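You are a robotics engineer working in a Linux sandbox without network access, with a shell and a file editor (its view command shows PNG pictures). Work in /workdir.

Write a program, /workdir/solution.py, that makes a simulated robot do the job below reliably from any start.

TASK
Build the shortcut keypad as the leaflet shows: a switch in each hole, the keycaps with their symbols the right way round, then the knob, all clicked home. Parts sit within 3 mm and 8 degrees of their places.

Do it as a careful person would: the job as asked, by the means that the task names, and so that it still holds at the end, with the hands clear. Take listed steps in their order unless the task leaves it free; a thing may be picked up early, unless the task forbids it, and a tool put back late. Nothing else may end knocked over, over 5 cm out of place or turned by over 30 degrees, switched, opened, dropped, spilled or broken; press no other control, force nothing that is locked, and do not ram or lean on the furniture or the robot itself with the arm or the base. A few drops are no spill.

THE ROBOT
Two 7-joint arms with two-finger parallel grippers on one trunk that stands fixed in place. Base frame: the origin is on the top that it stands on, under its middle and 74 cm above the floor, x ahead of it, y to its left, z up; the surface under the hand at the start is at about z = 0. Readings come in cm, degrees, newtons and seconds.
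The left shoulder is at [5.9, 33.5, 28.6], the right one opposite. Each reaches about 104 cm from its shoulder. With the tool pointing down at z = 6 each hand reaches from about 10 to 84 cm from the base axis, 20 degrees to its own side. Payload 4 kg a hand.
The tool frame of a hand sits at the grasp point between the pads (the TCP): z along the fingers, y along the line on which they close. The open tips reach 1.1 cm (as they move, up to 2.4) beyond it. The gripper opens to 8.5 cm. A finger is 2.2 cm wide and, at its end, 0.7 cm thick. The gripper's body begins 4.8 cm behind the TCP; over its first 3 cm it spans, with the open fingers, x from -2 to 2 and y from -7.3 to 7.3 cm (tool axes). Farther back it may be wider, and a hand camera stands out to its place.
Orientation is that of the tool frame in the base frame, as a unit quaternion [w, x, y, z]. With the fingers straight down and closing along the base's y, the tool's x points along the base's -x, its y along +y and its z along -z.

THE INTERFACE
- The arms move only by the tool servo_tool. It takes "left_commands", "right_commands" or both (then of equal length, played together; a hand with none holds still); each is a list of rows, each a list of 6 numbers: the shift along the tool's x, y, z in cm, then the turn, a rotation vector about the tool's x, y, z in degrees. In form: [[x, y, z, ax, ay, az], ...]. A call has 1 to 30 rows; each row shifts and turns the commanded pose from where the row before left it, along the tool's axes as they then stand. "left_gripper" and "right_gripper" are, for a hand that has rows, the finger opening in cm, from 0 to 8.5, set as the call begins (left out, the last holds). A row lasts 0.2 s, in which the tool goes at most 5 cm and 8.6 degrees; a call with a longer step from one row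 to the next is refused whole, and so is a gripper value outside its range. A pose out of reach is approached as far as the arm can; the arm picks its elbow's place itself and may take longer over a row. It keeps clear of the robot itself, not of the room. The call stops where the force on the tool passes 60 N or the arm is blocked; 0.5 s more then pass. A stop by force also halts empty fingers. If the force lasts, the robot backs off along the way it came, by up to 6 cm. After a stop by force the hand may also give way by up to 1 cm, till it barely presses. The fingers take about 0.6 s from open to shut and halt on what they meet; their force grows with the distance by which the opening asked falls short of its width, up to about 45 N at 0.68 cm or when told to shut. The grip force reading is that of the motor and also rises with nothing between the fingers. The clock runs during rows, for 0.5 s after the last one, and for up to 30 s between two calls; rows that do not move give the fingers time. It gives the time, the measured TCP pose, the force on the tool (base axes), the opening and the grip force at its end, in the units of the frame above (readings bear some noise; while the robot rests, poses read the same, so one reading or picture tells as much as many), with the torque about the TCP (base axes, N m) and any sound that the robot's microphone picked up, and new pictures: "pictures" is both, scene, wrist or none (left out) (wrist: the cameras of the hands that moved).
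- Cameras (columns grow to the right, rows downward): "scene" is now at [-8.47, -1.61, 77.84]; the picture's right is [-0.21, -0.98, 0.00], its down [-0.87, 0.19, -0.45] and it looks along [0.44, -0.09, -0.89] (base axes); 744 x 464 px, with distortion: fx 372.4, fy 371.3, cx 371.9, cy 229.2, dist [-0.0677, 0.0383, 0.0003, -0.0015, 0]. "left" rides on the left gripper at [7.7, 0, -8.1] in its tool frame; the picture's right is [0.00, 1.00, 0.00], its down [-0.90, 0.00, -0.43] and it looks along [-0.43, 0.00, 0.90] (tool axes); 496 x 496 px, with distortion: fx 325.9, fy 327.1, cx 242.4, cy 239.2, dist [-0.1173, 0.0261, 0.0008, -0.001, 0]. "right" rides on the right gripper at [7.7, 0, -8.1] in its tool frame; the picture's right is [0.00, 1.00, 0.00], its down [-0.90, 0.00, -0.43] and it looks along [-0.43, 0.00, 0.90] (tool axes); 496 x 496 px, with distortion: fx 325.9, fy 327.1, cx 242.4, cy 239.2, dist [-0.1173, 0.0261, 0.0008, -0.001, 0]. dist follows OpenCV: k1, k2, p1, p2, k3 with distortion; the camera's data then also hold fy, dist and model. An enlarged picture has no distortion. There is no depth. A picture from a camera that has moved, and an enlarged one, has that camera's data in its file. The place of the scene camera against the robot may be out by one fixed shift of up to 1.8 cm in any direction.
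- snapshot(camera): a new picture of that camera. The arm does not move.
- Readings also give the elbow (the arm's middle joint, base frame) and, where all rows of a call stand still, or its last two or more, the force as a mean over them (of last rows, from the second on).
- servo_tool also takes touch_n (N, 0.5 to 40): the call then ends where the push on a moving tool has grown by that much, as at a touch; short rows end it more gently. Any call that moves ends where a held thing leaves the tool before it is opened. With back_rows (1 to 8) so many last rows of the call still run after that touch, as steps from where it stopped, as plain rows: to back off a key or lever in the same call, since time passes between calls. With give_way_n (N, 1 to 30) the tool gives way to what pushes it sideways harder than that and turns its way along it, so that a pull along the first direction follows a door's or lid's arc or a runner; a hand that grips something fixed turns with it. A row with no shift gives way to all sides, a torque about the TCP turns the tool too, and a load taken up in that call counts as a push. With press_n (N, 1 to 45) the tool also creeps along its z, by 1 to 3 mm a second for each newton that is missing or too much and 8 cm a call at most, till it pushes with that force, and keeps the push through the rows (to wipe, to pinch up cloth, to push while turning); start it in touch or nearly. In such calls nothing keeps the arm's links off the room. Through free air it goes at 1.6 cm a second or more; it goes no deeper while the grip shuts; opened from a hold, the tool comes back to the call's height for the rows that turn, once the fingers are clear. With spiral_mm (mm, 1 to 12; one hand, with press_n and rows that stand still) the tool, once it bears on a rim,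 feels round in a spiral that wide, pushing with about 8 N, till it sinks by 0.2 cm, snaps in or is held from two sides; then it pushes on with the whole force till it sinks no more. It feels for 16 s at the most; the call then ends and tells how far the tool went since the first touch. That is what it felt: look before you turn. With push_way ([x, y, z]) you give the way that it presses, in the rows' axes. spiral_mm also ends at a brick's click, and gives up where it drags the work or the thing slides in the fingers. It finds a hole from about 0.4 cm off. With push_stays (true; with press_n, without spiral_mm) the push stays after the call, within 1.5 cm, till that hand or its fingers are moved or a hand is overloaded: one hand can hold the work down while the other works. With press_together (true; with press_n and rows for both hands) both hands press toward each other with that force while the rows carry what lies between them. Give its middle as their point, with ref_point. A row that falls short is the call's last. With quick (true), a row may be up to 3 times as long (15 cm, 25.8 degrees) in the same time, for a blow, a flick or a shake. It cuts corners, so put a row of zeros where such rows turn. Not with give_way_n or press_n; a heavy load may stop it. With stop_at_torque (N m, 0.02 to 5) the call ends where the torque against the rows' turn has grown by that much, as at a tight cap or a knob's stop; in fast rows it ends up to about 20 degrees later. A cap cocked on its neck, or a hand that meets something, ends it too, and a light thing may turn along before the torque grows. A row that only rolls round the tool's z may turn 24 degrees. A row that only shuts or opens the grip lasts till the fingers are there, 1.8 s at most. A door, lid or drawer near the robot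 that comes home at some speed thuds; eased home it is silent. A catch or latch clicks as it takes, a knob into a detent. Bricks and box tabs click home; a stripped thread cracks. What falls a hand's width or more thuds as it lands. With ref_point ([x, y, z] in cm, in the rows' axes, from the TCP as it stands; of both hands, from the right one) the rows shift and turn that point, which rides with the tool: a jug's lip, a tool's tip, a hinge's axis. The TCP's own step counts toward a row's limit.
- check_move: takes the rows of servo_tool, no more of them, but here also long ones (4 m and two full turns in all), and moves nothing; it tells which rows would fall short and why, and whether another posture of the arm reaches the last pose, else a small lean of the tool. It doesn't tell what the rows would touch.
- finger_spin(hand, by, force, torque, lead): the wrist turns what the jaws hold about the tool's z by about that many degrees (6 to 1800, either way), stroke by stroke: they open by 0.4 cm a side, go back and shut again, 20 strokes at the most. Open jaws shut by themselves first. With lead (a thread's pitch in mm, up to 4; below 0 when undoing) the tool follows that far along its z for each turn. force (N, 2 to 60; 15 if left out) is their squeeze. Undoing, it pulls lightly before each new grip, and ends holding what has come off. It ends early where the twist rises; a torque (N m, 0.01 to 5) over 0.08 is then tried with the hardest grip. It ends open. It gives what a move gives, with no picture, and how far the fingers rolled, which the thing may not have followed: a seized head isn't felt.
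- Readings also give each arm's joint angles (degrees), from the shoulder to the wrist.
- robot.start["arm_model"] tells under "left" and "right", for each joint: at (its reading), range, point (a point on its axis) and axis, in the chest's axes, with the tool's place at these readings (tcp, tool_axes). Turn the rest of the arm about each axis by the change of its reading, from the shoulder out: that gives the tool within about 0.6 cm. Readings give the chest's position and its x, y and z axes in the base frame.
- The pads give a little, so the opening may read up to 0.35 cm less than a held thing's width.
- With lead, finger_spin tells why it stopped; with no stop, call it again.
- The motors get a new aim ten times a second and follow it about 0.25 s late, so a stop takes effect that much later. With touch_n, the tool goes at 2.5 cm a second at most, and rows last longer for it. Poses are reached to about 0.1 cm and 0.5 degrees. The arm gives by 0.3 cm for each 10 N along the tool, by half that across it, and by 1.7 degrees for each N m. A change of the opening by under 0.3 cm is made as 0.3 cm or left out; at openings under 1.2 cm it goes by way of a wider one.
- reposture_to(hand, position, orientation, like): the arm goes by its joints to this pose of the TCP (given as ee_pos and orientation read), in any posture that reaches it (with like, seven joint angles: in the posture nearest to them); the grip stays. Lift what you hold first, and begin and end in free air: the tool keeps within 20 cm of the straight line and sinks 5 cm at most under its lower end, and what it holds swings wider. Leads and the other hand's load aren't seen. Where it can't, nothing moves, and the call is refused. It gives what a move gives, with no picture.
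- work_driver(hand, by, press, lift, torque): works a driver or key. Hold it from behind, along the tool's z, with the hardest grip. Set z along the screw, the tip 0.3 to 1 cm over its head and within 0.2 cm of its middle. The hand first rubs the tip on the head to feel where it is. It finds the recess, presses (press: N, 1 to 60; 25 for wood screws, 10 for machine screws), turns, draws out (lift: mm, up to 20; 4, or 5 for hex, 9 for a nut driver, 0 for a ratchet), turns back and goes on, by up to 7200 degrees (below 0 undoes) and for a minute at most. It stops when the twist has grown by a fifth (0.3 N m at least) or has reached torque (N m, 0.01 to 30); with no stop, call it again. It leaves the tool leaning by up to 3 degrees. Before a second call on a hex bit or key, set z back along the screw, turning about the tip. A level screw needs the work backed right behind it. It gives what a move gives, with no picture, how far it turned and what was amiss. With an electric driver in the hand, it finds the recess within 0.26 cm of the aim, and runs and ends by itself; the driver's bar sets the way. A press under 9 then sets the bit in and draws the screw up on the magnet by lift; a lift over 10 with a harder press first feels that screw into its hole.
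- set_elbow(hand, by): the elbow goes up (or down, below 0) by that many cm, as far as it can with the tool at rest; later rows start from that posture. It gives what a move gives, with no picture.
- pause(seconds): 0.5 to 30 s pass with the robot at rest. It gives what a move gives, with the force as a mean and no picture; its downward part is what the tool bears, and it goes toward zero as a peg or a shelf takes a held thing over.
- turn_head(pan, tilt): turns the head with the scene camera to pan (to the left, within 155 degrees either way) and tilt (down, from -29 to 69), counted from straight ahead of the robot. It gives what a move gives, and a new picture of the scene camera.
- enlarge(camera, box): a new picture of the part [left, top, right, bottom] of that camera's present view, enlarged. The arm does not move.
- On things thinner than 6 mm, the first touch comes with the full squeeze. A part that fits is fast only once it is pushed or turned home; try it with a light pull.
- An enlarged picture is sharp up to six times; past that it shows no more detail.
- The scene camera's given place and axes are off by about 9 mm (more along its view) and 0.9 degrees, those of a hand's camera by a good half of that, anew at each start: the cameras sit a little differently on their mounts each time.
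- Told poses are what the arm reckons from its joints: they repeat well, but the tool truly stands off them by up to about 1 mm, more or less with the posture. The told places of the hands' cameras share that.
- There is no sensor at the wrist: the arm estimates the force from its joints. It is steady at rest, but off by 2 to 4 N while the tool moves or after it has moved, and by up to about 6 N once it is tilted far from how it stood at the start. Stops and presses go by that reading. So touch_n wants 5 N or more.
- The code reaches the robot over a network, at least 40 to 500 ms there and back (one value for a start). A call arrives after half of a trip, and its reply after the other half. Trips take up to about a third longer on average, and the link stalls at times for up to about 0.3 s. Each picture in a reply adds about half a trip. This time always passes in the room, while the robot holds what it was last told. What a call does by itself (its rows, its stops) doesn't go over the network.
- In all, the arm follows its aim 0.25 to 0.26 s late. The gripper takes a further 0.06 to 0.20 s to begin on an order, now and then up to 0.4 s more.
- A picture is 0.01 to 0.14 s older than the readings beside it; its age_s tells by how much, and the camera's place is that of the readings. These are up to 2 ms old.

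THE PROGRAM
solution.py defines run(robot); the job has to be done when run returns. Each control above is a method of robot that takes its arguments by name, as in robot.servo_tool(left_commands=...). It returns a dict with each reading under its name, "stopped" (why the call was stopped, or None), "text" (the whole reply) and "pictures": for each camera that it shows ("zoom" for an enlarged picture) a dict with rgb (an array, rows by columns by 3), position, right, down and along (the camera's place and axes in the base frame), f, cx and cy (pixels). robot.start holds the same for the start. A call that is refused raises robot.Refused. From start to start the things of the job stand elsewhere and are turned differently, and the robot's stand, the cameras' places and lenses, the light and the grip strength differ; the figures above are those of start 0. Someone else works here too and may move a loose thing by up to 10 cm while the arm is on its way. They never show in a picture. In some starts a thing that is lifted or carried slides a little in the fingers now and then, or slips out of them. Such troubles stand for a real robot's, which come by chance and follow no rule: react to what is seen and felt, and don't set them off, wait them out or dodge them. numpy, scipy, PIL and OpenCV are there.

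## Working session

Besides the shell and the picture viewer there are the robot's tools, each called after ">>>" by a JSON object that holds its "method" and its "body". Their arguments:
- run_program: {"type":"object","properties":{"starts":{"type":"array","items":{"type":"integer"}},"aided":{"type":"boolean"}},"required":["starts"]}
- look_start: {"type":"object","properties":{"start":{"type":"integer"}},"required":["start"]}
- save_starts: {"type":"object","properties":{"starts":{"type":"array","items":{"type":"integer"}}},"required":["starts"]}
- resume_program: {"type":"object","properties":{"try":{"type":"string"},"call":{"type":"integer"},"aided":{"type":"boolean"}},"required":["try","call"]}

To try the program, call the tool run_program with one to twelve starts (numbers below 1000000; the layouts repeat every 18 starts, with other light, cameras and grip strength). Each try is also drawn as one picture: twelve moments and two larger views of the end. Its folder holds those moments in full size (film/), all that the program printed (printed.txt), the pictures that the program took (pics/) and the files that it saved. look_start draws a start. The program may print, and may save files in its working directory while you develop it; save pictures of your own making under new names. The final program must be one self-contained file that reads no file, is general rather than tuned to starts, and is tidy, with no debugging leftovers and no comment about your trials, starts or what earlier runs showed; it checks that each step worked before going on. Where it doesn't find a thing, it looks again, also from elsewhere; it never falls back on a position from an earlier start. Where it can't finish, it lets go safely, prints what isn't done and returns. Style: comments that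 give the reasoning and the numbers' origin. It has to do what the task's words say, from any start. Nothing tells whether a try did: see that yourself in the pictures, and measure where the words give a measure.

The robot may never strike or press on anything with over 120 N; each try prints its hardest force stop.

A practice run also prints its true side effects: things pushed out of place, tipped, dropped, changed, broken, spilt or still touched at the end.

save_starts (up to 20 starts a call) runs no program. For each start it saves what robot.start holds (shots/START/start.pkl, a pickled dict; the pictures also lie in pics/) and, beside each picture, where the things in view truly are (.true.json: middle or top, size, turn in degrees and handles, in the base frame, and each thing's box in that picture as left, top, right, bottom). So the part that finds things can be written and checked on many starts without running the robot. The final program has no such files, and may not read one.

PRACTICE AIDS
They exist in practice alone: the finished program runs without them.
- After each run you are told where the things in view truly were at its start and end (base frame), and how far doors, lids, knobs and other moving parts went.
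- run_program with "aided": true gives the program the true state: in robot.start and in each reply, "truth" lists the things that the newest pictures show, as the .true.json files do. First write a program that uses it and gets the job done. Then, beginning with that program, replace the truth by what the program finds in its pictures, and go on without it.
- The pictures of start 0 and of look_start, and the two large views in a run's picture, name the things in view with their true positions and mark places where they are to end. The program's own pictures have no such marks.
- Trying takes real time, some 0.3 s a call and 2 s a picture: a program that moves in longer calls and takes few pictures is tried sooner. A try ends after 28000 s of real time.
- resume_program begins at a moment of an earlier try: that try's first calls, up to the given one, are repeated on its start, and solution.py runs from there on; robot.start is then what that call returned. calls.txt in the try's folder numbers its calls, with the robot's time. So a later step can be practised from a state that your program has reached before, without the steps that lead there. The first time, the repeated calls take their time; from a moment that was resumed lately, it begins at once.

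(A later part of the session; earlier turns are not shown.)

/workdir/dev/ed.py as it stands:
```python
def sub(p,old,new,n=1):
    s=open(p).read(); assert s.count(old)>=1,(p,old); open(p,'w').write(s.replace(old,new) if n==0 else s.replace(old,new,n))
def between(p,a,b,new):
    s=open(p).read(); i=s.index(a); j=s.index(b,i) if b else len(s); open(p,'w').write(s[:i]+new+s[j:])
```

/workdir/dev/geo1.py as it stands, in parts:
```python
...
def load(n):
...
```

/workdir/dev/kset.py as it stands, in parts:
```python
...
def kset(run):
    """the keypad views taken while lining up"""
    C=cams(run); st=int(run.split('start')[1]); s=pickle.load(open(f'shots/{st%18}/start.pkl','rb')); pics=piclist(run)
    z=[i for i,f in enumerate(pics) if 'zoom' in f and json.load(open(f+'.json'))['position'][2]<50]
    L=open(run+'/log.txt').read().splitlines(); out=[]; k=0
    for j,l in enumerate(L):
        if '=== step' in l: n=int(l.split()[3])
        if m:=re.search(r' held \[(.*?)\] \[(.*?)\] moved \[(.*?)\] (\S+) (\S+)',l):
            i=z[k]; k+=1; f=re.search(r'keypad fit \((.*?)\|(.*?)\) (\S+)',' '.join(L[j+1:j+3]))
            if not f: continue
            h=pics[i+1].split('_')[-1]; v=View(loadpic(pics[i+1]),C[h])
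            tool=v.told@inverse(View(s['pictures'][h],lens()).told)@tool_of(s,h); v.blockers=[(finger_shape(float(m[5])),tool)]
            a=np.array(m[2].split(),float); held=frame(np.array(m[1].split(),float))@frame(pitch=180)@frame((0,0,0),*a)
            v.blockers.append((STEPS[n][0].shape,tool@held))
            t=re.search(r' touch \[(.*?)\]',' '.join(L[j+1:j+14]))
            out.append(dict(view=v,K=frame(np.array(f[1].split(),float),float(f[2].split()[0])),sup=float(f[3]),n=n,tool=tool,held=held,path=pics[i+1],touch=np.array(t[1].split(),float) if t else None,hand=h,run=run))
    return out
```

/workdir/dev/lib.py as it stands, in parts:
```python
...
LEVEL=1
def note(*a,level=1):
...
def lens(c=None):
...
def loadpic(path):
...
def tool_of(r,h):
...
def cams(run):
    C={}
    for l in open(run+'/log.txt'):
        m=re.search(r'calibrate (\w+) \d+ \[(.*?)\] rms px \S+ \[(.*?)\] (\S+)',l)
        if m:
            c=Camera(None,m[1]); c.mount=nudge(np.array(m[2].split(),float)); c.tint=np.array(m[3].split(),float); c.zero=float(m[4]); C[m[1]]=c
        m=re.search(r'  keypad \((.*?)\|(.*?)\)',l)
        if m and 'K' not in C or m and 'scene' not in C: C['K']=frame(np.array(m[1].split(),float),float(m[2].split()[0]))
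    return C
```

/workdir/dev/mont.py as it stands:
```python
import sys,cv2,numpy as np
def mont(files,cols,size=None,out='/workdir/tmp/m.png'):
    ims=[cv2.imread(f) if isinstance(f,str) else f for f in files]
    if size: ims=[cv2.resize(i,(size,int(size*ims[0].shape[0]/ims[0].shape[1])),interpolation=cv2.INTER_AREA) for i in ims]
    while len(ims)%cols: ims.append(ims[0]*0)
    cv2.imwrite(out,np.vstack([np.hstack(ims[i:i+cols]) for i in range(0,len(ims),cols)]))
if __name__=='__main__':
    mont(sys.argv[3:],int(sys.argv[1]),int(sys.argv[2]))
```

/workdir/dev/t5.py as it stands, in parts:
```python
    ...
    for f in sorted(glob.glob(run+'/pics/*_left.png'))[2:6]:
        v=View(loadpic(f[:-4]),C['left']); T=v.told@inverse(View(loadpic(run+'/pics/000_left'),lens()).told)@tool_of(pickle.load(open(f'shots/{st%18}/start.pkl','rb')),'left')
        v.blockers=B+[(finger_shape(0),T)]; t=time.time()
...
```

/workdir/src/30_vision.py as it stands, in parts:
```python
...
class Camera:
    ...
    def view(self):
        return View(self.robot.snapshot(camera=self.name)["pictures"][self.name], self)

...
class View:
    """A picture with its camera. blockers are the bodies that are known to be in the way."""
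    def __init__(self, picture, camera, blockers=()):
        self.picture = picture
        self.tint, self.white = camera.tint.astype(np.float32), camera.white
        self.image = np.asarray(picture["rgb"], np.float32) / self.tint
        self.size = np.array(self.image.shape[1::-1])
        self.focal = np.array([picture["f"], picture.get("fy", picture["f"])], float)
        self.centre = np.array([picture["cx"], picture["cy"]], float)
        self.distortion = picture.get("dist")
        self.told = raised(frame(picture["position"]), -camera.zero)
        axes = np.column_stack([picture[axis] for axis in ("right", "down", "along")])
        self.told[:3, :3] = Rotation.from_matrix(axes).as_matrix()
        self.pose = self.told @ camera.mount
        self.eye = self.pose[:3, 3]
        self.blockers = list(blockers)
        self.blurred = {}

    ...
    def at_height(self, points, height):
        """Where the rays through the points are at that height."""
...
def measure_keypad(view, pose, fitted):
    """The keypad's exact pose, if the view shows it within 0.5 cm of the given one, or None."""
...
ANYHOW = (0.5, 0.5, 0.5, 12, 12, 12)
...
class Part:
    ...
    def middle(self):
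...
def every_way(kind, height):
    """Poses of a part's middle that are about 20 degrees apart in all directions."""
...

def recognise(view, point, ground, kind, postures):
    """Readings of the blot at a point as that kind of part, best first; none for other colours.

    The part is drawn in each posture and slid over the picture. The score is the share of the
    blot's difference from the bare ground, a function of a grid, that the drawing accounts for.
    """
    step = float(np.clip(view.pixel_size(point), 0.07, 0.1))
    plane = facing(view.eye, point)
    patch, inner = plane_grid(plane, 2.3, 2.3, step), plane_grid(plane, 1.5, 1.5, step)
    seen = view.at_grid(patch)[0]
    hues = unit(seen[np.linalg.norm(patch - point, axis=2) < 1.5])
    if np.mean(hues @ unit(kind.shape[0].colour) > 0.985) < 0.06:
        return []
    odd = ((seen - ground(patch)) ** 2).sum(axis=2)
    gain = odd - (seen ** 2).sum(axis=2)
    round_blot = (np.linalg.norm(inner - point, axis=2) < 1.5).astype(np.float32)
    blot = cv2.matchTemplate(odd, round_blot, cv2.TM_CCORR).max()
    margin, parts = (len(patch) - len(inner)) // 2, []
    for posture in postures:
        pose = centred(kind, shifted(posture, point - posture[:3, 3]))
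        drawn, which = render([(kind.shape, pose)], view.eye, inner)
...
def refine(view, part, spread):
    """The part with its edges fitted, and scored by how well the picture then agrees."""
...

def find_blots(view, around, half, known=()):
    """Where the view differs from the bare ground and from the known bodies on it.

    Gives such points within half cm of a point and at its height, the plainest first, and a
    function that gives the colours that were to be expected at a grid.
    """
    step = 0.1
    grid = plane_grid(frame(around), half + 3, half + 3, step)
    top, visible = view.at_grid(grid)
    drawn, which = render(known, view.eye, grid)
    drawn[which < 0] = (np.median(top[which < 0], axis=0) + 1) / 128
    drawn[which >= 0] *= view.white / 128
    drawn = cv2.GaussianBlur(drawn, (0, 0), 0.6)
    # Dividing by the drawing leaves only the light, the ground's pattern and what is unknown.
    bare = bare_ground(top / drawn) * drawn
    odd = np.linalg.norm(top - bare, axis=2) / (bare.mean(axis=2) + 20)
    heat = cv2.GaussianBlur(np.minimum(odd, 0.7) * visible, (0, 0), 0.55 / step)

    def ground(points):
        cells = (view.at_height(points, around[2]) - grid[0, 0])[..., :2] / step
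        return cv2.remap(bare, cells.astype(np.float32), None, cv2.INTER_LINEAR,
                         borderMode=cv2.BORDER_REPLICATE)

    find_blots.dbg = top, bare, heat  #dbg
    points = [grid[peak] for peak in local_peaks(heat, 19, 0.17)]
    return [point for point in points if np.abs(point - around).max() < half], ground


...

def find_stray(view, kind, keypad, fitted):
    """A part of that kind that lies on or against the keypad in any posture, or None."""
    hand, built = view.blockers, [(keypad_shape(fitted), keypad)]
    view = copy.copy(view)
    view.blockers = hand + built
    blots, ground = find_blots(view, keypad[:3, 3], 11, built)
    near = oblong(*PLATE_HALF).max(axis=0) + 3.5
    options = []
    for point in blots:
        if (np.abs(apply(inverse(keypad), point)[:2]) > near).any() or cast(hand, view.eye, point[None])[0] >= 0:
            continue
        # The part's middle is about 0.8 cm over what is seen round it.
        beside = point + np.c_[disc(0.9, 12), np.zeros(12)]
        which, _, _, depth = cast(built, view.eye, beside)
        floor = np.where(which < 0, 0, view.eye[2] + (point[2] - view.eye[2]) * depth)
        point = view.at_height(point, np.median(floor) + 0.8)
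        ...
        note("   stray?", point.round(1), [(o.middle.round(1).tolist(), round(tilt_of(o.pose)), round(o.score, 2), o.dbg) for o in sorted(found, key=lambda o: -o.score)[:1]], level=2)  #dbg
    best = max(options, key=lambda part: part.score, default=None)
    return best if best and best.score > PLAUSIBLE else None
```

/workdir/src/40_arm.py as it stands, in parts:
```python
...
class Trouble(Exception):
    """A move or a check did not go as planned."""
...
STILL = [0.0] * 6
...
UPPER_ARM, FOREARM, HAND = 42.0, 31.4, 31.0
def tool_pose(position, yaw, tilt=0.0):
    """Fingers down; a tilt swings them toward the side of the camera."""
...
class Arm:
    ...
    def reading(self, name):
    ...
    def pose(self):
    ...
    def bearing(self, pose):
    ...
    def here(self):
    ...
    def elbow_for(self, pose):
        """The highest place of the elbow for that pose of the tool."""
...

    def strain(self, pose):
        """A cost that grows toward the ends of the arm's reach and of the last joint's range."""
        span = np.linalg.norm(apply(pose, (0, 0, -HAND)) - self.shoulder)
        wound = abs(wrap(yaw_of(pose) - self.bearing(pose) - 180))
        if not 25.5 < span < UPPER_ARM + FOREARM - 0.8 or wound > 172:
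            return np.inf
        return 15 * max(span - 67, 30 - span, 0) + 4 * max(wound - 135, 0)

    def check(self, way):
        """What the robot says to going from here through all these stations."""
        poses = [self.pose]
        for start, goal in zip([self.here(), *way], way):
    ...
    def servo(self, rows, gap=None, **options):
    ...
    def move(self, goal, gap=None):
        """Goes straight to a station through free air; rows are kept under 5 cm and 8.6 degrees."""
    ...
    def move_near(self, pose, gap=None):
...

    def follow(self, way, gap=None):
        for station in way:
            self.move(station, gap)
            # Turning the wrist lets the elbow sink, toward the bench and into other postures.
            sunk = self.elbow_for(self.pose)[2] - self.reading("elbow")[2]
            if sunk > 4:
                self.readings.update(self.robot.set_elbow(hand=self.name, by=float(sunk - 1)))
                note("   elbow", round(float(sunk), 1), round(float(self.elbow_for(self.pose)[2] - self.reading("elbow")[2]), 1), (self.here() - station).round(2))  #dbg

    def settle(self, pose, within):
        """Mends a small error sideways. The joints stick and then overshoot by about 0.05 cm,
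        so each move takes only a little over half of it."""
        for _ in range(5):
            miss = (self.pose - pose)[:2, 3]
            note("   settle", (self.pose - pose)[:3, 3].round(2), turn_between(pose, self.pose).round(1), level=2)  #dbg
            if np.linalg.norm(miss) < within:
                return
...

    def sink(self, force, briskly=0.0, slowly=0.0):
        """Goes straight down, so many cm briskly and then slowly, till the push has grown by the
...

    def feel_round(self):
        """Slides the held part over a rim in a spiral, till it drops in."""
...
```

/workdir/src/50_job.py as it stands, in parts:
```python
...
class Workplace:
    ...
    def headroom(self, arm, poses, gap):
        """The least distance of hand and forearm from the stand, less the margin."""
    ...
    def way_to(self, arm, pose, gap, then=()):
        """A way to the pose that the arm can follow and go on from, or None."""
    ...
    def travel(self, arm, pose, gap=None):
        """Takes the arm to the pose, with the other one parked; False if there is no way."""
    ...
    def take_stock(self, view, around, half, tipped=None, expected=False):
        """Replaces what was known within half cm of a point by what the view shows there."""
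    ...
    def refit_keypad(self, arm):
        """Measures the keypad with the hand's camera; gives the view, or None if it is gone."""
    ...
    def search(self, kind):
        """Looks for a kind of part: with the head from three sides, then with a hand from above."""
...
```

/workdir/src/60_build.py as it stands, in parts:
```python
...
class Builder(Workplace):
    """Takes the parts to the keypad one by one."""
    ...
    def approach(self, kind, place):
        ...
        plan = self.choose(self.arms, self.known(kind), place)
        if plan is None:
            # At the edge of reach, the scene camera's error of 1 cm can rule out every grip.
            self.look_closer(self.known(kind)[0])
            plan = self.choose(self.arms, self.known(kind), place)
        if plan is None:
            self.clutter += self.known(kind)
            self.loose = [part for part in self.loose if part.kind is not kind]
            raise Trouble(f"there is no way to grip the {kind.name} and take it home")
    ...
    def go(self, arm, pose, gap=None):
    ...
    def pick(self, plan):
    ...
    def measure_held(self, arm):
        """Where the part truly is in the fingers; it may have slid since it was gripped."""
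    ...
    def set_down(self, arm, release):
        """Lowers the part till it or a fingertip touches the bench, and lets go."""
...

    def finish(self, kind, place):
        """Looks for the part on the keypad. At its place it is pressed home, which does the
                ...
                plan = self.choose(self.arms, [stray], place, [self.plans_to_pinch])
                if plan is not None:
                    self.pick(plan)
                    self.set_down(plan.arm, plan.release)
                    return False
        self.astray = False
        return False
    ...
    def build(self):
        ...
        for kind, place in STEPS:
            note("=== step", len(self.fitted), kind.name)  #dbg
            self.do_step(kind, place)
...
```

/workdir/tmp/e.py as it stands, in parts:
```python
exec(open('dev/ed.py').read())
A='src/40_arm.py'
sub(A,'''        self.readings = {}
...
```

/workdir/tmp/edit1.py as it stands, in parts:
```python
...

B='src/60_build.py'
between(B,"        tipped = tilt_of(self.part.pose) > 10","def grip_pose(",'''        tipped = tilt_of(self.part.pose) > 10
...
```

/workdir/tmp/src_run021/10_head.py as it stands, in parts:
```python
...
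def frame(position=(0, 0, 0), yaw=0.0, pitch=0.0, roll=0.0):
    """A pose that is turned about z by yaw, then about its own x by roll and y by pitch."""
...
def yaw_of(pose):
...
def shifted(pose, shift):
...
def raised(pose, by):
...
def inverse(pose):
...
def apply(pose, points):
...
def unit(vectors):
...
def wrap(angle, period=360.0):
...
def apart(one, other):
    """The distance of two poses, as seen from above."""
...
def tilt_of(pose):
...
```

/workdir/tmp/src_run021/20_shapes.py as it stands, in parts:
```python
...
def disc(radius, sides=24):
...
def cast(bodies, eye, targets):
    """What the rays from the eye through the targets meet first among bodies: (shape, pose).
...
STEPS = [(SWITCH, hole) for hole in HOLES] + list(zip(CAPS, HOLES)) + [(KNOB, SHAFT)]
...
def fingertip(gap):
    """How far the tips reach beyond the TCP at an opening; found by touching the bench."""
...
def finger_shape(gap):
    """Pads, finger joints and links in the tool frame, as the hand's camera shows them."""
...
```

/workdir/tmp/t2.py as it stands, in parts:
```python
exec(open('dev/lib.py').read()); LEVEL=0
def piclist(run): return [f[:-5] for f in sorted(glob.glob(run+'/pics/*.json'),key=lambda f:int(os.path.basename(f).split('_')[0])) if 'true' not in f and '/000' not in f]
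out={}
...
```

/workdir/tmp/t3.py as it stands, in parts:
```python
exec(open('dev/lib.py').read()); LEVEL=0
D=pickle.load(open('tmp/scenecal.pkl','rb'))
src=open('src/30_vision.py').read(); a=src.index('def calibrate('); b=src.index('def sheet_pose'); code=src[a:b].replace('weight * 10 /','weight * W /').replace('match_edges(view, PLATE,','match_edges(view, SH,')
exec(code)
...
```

```bash
cd /workdir && cp src/30_vision.py tmp/vision_old.py && python - <<'E'
exec(open('dev/ed.py').read())
p='src/30_vision.py'
sub(p,'''def recognise(view, point''','''def same_hue(colours, kind):
    """Whether the colours are within 10 degrees of the kind's, as directions in RGB space."""
    return unit(colours) @ unit(kind.shape[0].colour) > 0.985


def recognise(view, point''')
sub(p,'''    hues = unit(seen[np.linalg.norm(patch - point, axis=2) < 1.5])
    if np.mean(hues @ unit(kind.shape[0].colour) > 0.985) < 0.06:
''','''    if same_hue(seen[np.linalg.norm(patch - point, axis=2) < 1.5], kind).mean() < 0.06:
''')
sub(p,'''def find_blots(view, around, half, known=()):
    """Where the view differs from the bare ground and from the known bodies on it.
''','''def find_blots(view, around, half, known=(), kind=None):
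    """Where the view differs from the bare ground and from the known bodies on it; with a kind,
    only by that kind's hue.
''')
sub(p,'''    heat = cv2.GaussianBlur(np.minimum(odd, 0.7) * visible,''','''    if kind is not None:
        visible &= cv2.dilate(same_hue(top, kind).astype(np.uint8), np.ones((5, 5))) > 0
    heat = cv2.GaussianBlur(np.minimum(odd, 0.7) * visible,''')
sub(p,"find_blots(view, keypad[:3, 3], 11, built)","find_blots(view, keypad[:3, 3], 11, built, kind)")
between(p,"        # The part's middle is about 0.8 cm over what is seen round it.","    best = max(options",'''        # The part's middle is about 0.8 cm over the low or the high things that are seen round it.
        beside = point + np.c_[disc(0.9, 12), np.zeros(12)]
        which, _, _, depth = cast(built, view.eye, beside)
        floor = np.where(which < 0, 0, view.eye[2] + (point[2] - view.eye[2]) * depth)
        low, high = np.percentile(floor, (20, 70))
        for height in np.linspace(low, high, 1 + int((high - low) / 0.9)) + 0.8:
            readings = recognise(view, view.at_height(point, height), ground, kind, every_way(kind, height))
            found = [refine(view, reading, ANYHOW) for reading in readings[:12]]
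            options += found
            note("   stray?", point.round(1), round(height, 1), [(o.middle.round(1).tolist(), round(tilt_of(o.pose)), round(o.score, 2), o.dbg) for o in sorted(found, key=lambda o: -o.score)[:1]], level=2)  #dbg
''')
E
cat > dev/stray_set.py <<'E'
exec(open('dev/lib.py').read()); LEVEL=0
old=dict(globals()); exec(open('tmp/vision_old.py').read(),old)
def piclist(run): return [f[:-5] for f in sorted(glob.glob(run+'/pics/*.json'),key=lambda f:int(os.path.basename(f).split('_')[0])) if 'true' not in f and '/000' not in f]
def views(run):
    C=cams(run); st=int(run.split('start')[1]); s=pickle.load(open(f'shots/{st%18}/start.pkl','rb')); pics=piclist(run)
    z=[i for i,f in enumerate(pics) if 'zoom' in f and json.load(open(f+'.json'))['position'][2]<50]
    L=open(run+'/log.txt').read().splitlines(); H=[]
    for j,l in enumerate(L):
        if '=== step' in l: n=int(l.split()[3])
        if m:=re.search(r'keypad fit \((.*?)\|(.*?)\) (\S+)',l):
            K=frame(np.array(m[1].split(),float),float(m[2].split()[0]))
        if ' held [' in l: H.append((n,K))
    H.append((n,K)); z.append(len(pics)); 
    for k in range(1,len(z)):
        n,K=H[k]; cnt=0
        for f in pics[z[k-1]+3:z[k]]:
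            h=f.split('_')[-1]
            if h not in C or h=='scene': continue
            v=View(loadpic(f),C[h])
            if not (17<v.eye[2]<26 and apart(v.pose,K)<16 and v.pose[2,2]<-.85) or cnt>=6: continue
            tool=v.told@inverse(View(s['pictures'][h],lens()).told)@tool_of(s,h)
            if apart(tool,K)>9: continue
            v.blockers=[(finger_shape(3.0),tool)]
            P=measure_keypad(v,K,STEPS[:n])
            if P is not None: cnt+=1; yield f,v,P,n
for run in sys.argv[1:]:
    for f,v,K,n in views(run):
        kind=STEPS[n][0]; out=[]
        for g in (old['find_stray'],find_stray):
            t=time.time(); p=g(v,kind,K,STEPS[:n])
            out.append(('-' if p is None else '%.1f %.1f %.1f t%.0f s%.2f'%(*apply(inverse(K),p.middle),tilt_of(p.pose),p.score))+' %.0fs'%(time.time()-t))
        print(f[5:].replace('/pics',''),n,kind.name[:6],' | '.join(out),flush=True)
E
export OMP_NUM_THREADS=1 OPENBLAS_NUM_THREADS=1; python dev/stray_set.py runs/024_start15 runs/024_start9 > tmp/a.txt 2>&1 & python dev/stray_set.py runs/024_start2 runs/024_start11 > tmp/b.txt 2>&1; wait; cat tmp/a.txt tmp/b.txt | grep -c .; cat tmp/a.txt tmp/b.txt | grep -v -E " - [0-9]+s \| - [0-9]+s" | cut -c10-
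```

```text
16
 (most recent call last):
workdir/dev/stray_set.py", line 27, in <module>
,v,K,n in views(run):
          ~~~~~^^^^^
workdir/dev/stray_set.py", line 12, in views
held [' in l: H.append((n,K))
                          ^
calError: cannot access local variable 'K' where it is not associated with a value
 (most recent call last):
workdir/dev/stray_set.py", line 27, in <module>
,v,K,n in views(run):
          ~~~~~^^^^^
workdir/dev/stray_set.py", line 12, in views
held [' in l: H.append((n,K))
                          ^
calError: cannot access local variable 'K' where it is not associated with a value
```

```bash
cd /workdir && sed -i 's/splitlines(); H=\[\]/splitlines(); H=[]; K=C["K"]/' dev/stray_set.py; export OMP_NUM_THREADS=1 OPENBLAS_NUM_THREADS=1; python dev/stray_set.py runs/024_start15 runs/024_start9 > tmp/a.txt 2>&1 & python dev/stray_set.py runs/024_start2 runs/024_start11 > tmp/b.txt 2>&1; wait; cat tmp/a.txt tmp/b.txt | grep -c .; cat tmp/a.txt tmp/b.txt | grep -v -E " - [0-9]+s \| - [0-9]+s" | cut -c10-
```

```text
Still running in the background as job /tmp/bash_jobs.1000/6c003e3ff208 (pid 2867).
```

```bash
cd /workdir && python - <<'E'
exec(open('dev/ed.py').read())
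p='src/40_arm.py'
between(p,"    def strain(self, pose):","    def check(",'''    def strain(self, pose):
        """A cost that grows toward the ends of the arm's reach and of the last joint's range,
        and toward the robot's mast and shoulders."""
        wrist = apply(pose, (0, 0, -HAND))
        span = np.linalg.norm(wrist - self.shoulder)
        wound = abs(wrap(yaw_of(pose) - self.bearing(pose) - 180))
        if not 25.5 < span < UPPER_ARM + FOREARM - 0.8 or wound > 172:
            return np.inf
        return 15 * max(span - 67, 30 - span, 0) + 4 * max(wound - 135, 0) + 20 * max(18 - wrist[0], 0)

''')
between(p,"    def follow(self, way, gap=None):","    def settle(",'''    def follow(self, way, gap=None):
        """Turning or tilting the hand swings the elbow out and down, toward whatever stands
        beside the bench. So that is done in legs, and the elbow is raised after each."""
        for goal in way:
            start = self.here()
            legs = int((np.abs(goal - start)[3:5] / (70, 20)).max()) + 1
            for station in np.linspace(start, goal, legs + 1)[1:]:
                self.move(station, gap)
                elbow = self.reading("elbow")
                sunk = self.elbow_for(self.pose)[2] - elbow[2]
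                if abs(elbow[1]) > 48: note("   wide elbow", elbow, round(float(sunk), 1))  #dbg
                if sunk > (2 if abs(elbow[1]) > 45 else 4):
                    self.readings.update(self.robot.set_elbow(hand=self.name, by=float(sunk - 0.5)))
                    note("   elbow", round(float(sunk), 1), round(float(self.elbow_for(self.pose)[2] - self.reading("elbow")[2]), 1), (self.here() - station).round(2), level=2)  #dbg

''')
between(p,"    def sink(self, force","    def feel_round",'''    def creep(self, way, force, briskly=0.0, slowly=0.0):
        """Goes that way, so many cm briskly and then slowly, till the push has grown by the force;
        gives whether it has. A stop takes 0.25 s, which adds 20 N at 0.45 cm a row and 4 N at 0.1 cm."""
        rows, way = [], np.asarray(way) @ self.pose[:3, :3]
        for length, step in ((briskly, 0.45), (slowly, 0.1)):
            count = int(np.ceil(length / step))
            rows += [[*(length / count * way).tolist(), 0.0, 0.0, 0.0] for _ in range(count)]
        for done in range(0, len(rows), 30):
            stopped = self.servo(rows[done:done + 30], touch_n=force)["stopped"]
            note("   sink", force, round(float(self.pose[2, 3]), 2), self.reading("force"), str(stopped)[:70], level=2)  #dbg
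            if stopped:
                return True
        return False

    def sink(self, force, briskly=0.0, slowly=0.0):
        return self.creep((0, 0, -1), force, briskly, slowly)

''')
p='src/60_build.py'
sub(p,'''    def finish(self, kind, place):''','''    def sweep(self, stray):
        """Pushes a part that stands in the alley between the rows off an end of the plate.

        The shut fingertips are 1.5 cm thick. 1.4 cm over the plate, the alley is 1.7 cm wide.
        """
        x, y, _ = apply(inverse(self.keypad), stray.middle)
        ends = (1, -1) if x > 0 else (-1, 1)
        for end, arm, turn in itertools.product(ends if abs(y) < 0.8 else (), self.arms, (0, 180)):
            start, stop = (tool_pose((at, 0, 1.4 + fingertip(0)), turn) for at in (x - 2.8 * end, 6.6 * end))
            over = raised(self.keypad @ start, 3)
            if (self.headroom(arm, [over, self.keypad @ stop], 0.0) > 0 and self.way_to(
                    arm, over, 0.0, [arm.station(self.keypad @ pose) for pose in (start, stop)])):
                self.go(arm, over, 0.0)
                self.refit_keypad(arm)
                arm.settle(self.keypad @ start, 0.04)
                arm.sink(6, briskly=2.2, slowly=0.8)
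                arm.creep(end * self.keypad[:3, 0], 10, briskly=apart(start, stop))
                note("  swept", (inverse(self.keypad) @ arm.pose)[:3, 3].round(2), arm.reading("force"))  #dbg
                arm.move_near(raised(arm.pose, 6))
                self.take_stock(arm.view(), arm.pose[:3, 3], 9, stray.kind)
                return

    def finish(self, kind, place):''')
sub(p,'''                if plan is not None:
                    self.pick(plan)
                    self.set_down(plan.arm, plan.release)
                    return False
''','''                if plan is None:
                    self.sweep(stray)
                else:
                    self.pick(plan)
                    self.set_down(plan.arm, plan.release)
                    return False
''')
E
cat > dev/inject_wedge.py <<'E'

# practice only: each late cap is once put on its side into the alley
_insert=Builder.insert; _done=set()
def _wedging(self,arm,place):
    n=len(self.fitted)
    if n in _done or n not in (14,16,17): return _insert(self,arm,place)
    _done.add(n); kind=arm.load[0]; held=self.measure_held(arm); self.refit_keypad(arm)
    x={14:-2.0,16:-3.6,17:-0.5}[n]
    for turn,tilt in ((90,48),(270,48),(90,-40),(270,-40)):
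        tool=tool_pose((0,0,0),yaw_of(self.keypad)+turn,tilt); mid=apply(tool@held,(0,0,.63))
        goal=shifted(tool,apply(self.keypad,(x,0,3.0))-mid)
        if self.headroom(arm,[goal],3.0)>0 and self.travel(arm,raised(goal,2)): break
    else: return _insert(self,arm,place)
    arm.sink(6,briskly=1.5,slowly=1.0); asked=arm.asked
    note('INJECT wedge',kind.name,np.array([x,tilt]))
    try: arm.servo([STILL]*3,asked+1.0)
    except Trouble: pass
    arm.load=None; arm.move_near(raised(arm.pose,4))
    raise Trouble('injected')
Builder.insert=_wedging
E
sleep 200; cat tmp/a.txt tmp/b.txt | grep -c .
```

```text
183
```

```bash
cd /workdir && wc -l tmp/a.txt tmp/b.txt && cat tmp/a.txt tmp/b.txt | grep -v -E " - [0-9]+s \| - [0-9]+s" | cut -c10- | head -100; cat /tmp/bash_jobs.1000/6c003e3ff208/stderr | tail
```

```text
   77 tmp/a.txt
  106 tmp/b.txt
  183 total
15/202_right 2 switch -2.0 6.8 -0.8 t100 s0.86 5s | -2.0 6.8 -0.8 t100 s0.86 6s
15/204_right 2 switch -2.0 6.8 -0.9 t101 s0.86 7s | -2.0 6.8 -0.9 t101 s0.86 8s
15/550_right 7 switch 3.6 -1.0 0.8 t104 s0.81 2s | 3.6 -1.0 0.8 t104 s0.81 2s
15/552_right 7 switch 3.6 -1.0 0.8 t104 s0.81 3s | 3.6 -1.0 0.8 t104 s0.81 2s
15/672_left 8 switch -10.0 6.5 -0.7 t102 s0.92 3s | -10.0 6.5 -0.7 t102 s0.92 6s
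15/674_left 8 switch -10.0 6.5 -0.7 t102 s0.92 4s | -10.0 6.5 -0.7 t102 s0.92 4s
15/1082_left 12 black  -3.5 -8.0 -0.7 t2 s0.92 3s | -3.5 -8.0 -0.7 t2 s0.92 8s
15/1084_left 12 black  -3.5 -8.0 -0.7 t2 s0.90 3s | -3.5 -8.0 -0.7 t2 s0.90 7s
15/1158_left 13 blue k 1.0 -0.3 1.1 t36 s0.82 5s | 1.0 -0.3 1.1 t35 s0.82 5s
15/1160_left 13 blue k 1.0 -0.3 1.1 t35 s0.79 5s | 1.0 -0.3 1.1 t35 s0.80 5s
15/1490_right 16 purple -0.4 0.1 1.0 t94 s0.74 3s | -0.4 0.1 0.9 t93 s0.76 2s
15/1492_right 16 purple -0.4 0.1 1.0 t93 s0.76 3s | -0.4 0.1 1.0 t93 s0.77 2s
9/308_left 4 switch -2.6 6.6 -0.8 t104 s0.92 6s | -2.6 6.6 -0.8 t104 s0.92 6s
9/310_left 4 switch -2.6 6.6 -0.8 t103 s0.93 6s | -2.6 6.6 -0.8 t103 s0.93 6s
9/420_right 6 switch 5.7 -6.6 -0.8 t3 s0.88 7s | 5.7 -6.6 -0.8 t3 s0.88 6s
9/422_right 6 switch 5.7 -6.6 -0.8 t3 s0.90 7s | 5.7 -6.6 -0.8 t3 s0.90 7s
9/2197_right 8 switch 10.6 -4.3 -0.7 t80 s0.60 6s | - 5s
2/208_right 2 switch -10.5 0.6 -0.6 t33 s0.65 5s | -10.5 0.6 -0.6 t33 s0.65 4s
2/211_right 2 switch -10.5 0.7 -0.7 t35 s0.62 5s | -10.5 0.7 -0.7 t35 s0.62 4s
2/215_right 2 switch -10.7 -5.0 -0.8 t1 s0.87 6s | -10.7 -5.0 -0.8 t1 s0.87 5s
2/330_right 4 switch -2.5 0.2 0.8 t173 s0.74 6s | -2.5 0.2 0.8 t173 s0.74 7s
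2/332_right 4 switch -2.5 0.2 0.8 t174 s0.76 7s | -2.5 0.2 0.8 t174 s0.76 9s
2/461_left 6 switch 6.2 6.9 -0.7 t1 s0.87 9s | 6.2 6.9 -0.7 t1 s0.87 9s
2/463_left 6 switch 6.2 6.9 -0.8 t0 s0.88 11s | 6.2 6.9 -0.8 t0 s0.88 8s
2/558_left 7 switch 6.5 7.7 -0.8 t103 s0.87 7s | 6.5 7.7 -0.8 t103 s0.87 7s
2/560_left 7 switch 6.5 7.7 -0.8 t102 s0.88 8s | 6.5 7.7 -0.8 t102 s0.88 6s
2/838_left 8 switch -4.6 7.2 -0.8 t138 s0.68 6s | -4.6 7.2 -0.8 t138 s0.68 7s
2/856_left 8 switch -4.8 6.7 -0.9 t101 s0.83 10s | -4.8 6.7 -0.9 t101 s0.83 9s
2/1102_right 10 green  1.7 -5.8 -0.7 t159 s0.80 4s | 1.7 -5.8 -0.7 t159 s0.80 5s
2/1104_right 10 green  1.6 -5.8 -0.6 t153 s0.81 4s | 1.7 -5.7 -0.8 t162 s0.78 4s
2/1288_right 12 black  0.5 -5.5 -0.6 t5 s0.88 5s | 0.5 -5.5 -0.6 t5 s0.88 3s
2/1290_right 12 black  0.5 -5.5 -0.6 t5 s0.88 4s | 0.5 -5.5 -0.6 t5 s0.88 5s
2/1485_right 14 white  -5.8 -6.0 -0.8 t81 s0.62 12s | -5.8 -6.0 -0.8 t81 s0.62 23s
2/1487_right 14 white  -5.7 -6.0 -0.8 t82 s0.64 12s | -5.7 -6.0 -0.8 t82 s0.64 21s
2/1804_right 16 purple 4.4 -0.2 1.0 t95 s0.73 2s | 4.3 -0.3 1.1 t95 s0.78 2s
2/1806_right 16 purple 4.4 -0.3 1.1 t95 s0.74 2s | 4.3 -0.4 1.0 t97 s0.74 2s
2/1819_right 16 purple 4.2 -0.2 0.9 t95 s0.72 3s | 4.2 -0.4 1.2 t94 s0.73 4s
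2/1821_right 16 purple 4.2 -0.2 0.9 t94 s0.72 3s | 4.2 -0.4 1.2 t94 s0.73 4s
2/1834_right 16 purple 4.8 -0.2 0.8 t90 s0.80 3s | 4.8 -0.2 0.9 t91 s0.81 5s
2/1836_right 16 purple 4.8 -0.2 0.9 t90 s0.84 3s | 4.8 -0.2 0.9 t91 s0.84 4s
2/2083_left 18 knob -6.7 -2.0 0.8 t0 s0.61 2s | -6.7 -2.0 0.8 t0 s0.61 2s
2/2085_left 18 knob -6.7 -2.0 0.8 t0 s0.61 2s | -6.7 -2.0 0.8 t0 s0.61 2s
11/210_left 2 switch -0.5 3.6 0.7 t101 s0.91 6s | -0.5 3.6 0.7 t101 s0.91 6s
11/213_left 2 switch -0.5 3.6 0.8 t101 s0.91 5s | -0.5 3.6 0.8 t101 s0.91 5s
11/320_left 4 switch 6.0 1.9 0.8 t85 s0.68 6s | 6.9 2.1 -0.5 t83 s0.74 7s
11/322_left 4 switch 6.0 1.9 0.8 t84 s0.70 6s | 6.9 2.1 -0.4 t83 s0.74 7s
11/673_right 6 switch -10.0 0.1 -1.0 t102 s0.91 5s | -10.0 0.1 -1.0 t102 s0.91 6s
11/675_right 6 switch -10.0 0.1 -0.9 t102 s0.91 4s | -10.0 0.1 -0.9 t102 s0.91 5s
11/876_left 7 switch -3.6 -0.1 0.9 t115 s0.83 5s | -3.6 -0.1 0.9 t115 s0.83 5s
11/878_left 7 switch -3.6 -0.1 0.9 t115 s0.82 5s | -3.6 -0.1 0.9 t115 s0.82 5s
11/1015_right 8 switch -5.8 -6.8 -0.8 t103 s0.92 2s | -5.8 -6.8 -0.8 t103 s0.92 2s
11/1017_right 8 switch -5.8 -6.8 -0.8 t103 s0.91 4s | -5.8 -6.8 -0.8 t103 s0.91 5s
11/1357_left 10 green  4.8 -0.5 0.8 t136 s0.59 5s | 4.8 -0.2 0.9 t162 s0.61 5s
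11/1359_left 10 green  4.8 -0.2 0.8 t135 s0.61 5s | 4.7 -0.3 0.9 t138 s0.62 4s
11/1592_right 12 black  3.8 3.8 0.6 t2 s0.90 4s | 3.8 3.8 0.6 t2 s0.90 3s
11/1594_right 12 black  3.8 3.8 0.6 t1 s0.90 3s | 3.8 3.8 0.6 t1 s0.90 3s
11/1838_left 14 white  5.8 -5.5 -0.6 t95 s0.90 8s | 5.8 -5.5 -0.6 t95 s0.90 19s
11/2294_left 16 purple 10.3 1.6 -0.7 t95 s0.86 2s | 10.3 1.6 -0.7 t95 s0.86 1s
11/2296_left 16 purple 10.3 1.6 -0.7 t95 s0.86 1s | 10.3 1.6 -0.8 t95 s0.86 1s
```

```bash
cd /workdir && cat dev/stray_set.py; cat dev/inject_wedge.py; cat dev/build.py; wc -l src/*
```

```text
exec(open('dev/lib.py').read()); LEVEL=0
old=dict(globals()); exec(open('tmp/vision_old.py').read(),old)
def piclist(run): return [f[:-5] for f in sorted(glob.glob(run+'/pics/*.json'),key=lambda f:int(os.path.basename(f).split('_')[0])) if 'true' not in f and '/000' not in f]
def views(run):
    C=cams(run); st=int(run.split('start')[1]); s=pickle.load(open(f'shots/{st%18}/start.pkl','rb')); pics=piclist(run)
    z=[i for i,f in enumerate(pics) if 'zoom' in f and json.load(open(f+'.json'))['position'][2]<50]
    L=open(run+'/log.txt').read().splitlines(); H=[]; K=C["K"]
    for j,l in enumerate(L):
        if '=== step' in l: n=int(l.split()[3])
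        if m:=re.search(r'keypad fit \((.*?)\|(.*?)\) (\S+)',l):
            K=frame(np.array(m[1].split(),float),float(m[2].split()[0]))
        if ' held [' in l: H.append((n,K))
    H.append((n,K)); z.append(len(pics)); 
    for k in range(1,len(z)):
        n,K=H[k]; cnt=0
        for f in pics[z[k-1]+3:z[k]]:
            h=f.split('_')[-1]
            if h not in C or h=='scene': continue
            v=View(loadpic(f),C[h])
            if not (17<v.eye[2]<26 and apart(v.pose,K)<16 and v.pose[2,2]<-.85) or cnt>=6: continue
            tool=v.told@inverse(View(s['pictures'][h],lens()).told)@tool_of(s,h)
            if apart(tool,K)>9: continue
            v.blockers=[(finger_shape(3.0),tool)]
            P=measure_keypad(v,K,STEPS[:n])
            if P is not None: cnt+=1; yield f,v,P,n
for run in sys.argv[1:]:
    for f,v,K,n in views(run):
        kind=STEPS[n][0]; out=[]
        for g in (old['find_stray'],find_stray):
            t=time.time(); p=g(v,kind,K,STEPS[:n])
            out.append(('-' if p is None else '%.1f %.1f %.1f t%.0f s%.2f'%(*apply(inverse(K),p.middle),tilt_of(p.pose),p.score))+' %.0fs'%(time.time()-t))
        print(f[5:].replace('/pics',''),n,kind.name[:6],' | '.join(out),flush=True)

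# practice only: each late cap is once put on its side into the alley
_insert=Builder.insert; _done=set()
def _wedging(self,arm,place):
    n=len(self.fitted)
    if n in _done or n not in (14,16,17): return _insert(self,arm,place)
    _done.add(n); kind=arm.load[0]; held=self.measure_held(arm); self.refit_keypad(arm)
    x={14:-2.0,16:-3.6,17:-0.5}[n]
    for turn,tilt in ((90,48),(270,48),(90,-40),(270,-40)):
        tool=tool_pose((0,0,0),yaw_of(self.keypad)+turn,tilt); mid=apply(tool@held,(0,0,.63))
        goal=shifted(tool,apply(self.keypad,(x,0,3.0))-mid)
        if self.headroom(arm,[goal],3.0)>0 and self.travel(arm,raised(goal,2)): break
    else: return _insert(self,arm,place)
    arm.sink(6,briskly=1.5,slowly=1.0); asked=arm.asked
    note('INJECT wedge',kind.name,np.array([x,tilt]))
    try: arm.servo([STILL]*3,asked+1.0)
    except Trouble: pass
    arm.load=None; arm.move_near(raised(arm.pose,4))
    raise Trouble('injected')
Builder.insert=_wedging
import glob,sys
src=''.join(open(f).read() for f in sorted(glob.glob('/workdir/src/[0-9]*.py')))
if 'final' in sys.argv:
    src=''.join(l for l in src.splitlines(True) if not l.rstrip().endswith('#dbg'))
else:
    src+='''

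import time as _time, traceback as _tb
_LOG=open('log.txt','w'); _T0=_time.time()
def note(*a,level=1):
    if level<3: print('%5.0f'%(_time.time()-_T0)+('~' if level>1 else ' '),*['(%.2f %.2f %.2f | %.1f %.1f %.1f)'%(*x[:3,3],*angles_of(x)) if getattr(x,'shape',None)==(4,4) else x for x in a],file=_LOG,flush=True)
_run=run
def run(robot):
    np.set_printoptions(suppress=True,linewidth=200)
    try: _run(robot)
    except BaseException:
        note('CRASH',_tb.format_exc()); print('CRASH')
    note('END cpu',_time.process_time())
'''
for mode in sys.argv[1:]:
    if mode!='final': src+=open(f'/workdir/dev/inject_{mode}.py').read()
open('/workdir/solution.py','w').write(src.rstrip('\n')+'\n')
compile(src,'s','exec')
    92 src/10_head.py
   225 src/20_shapes.py
   606 src/30_vision.py
   224 src/40_arm.py
   319 src/50_job.py
   535 src/60_build.py
    12 src/90_run.py
  2013 total
```

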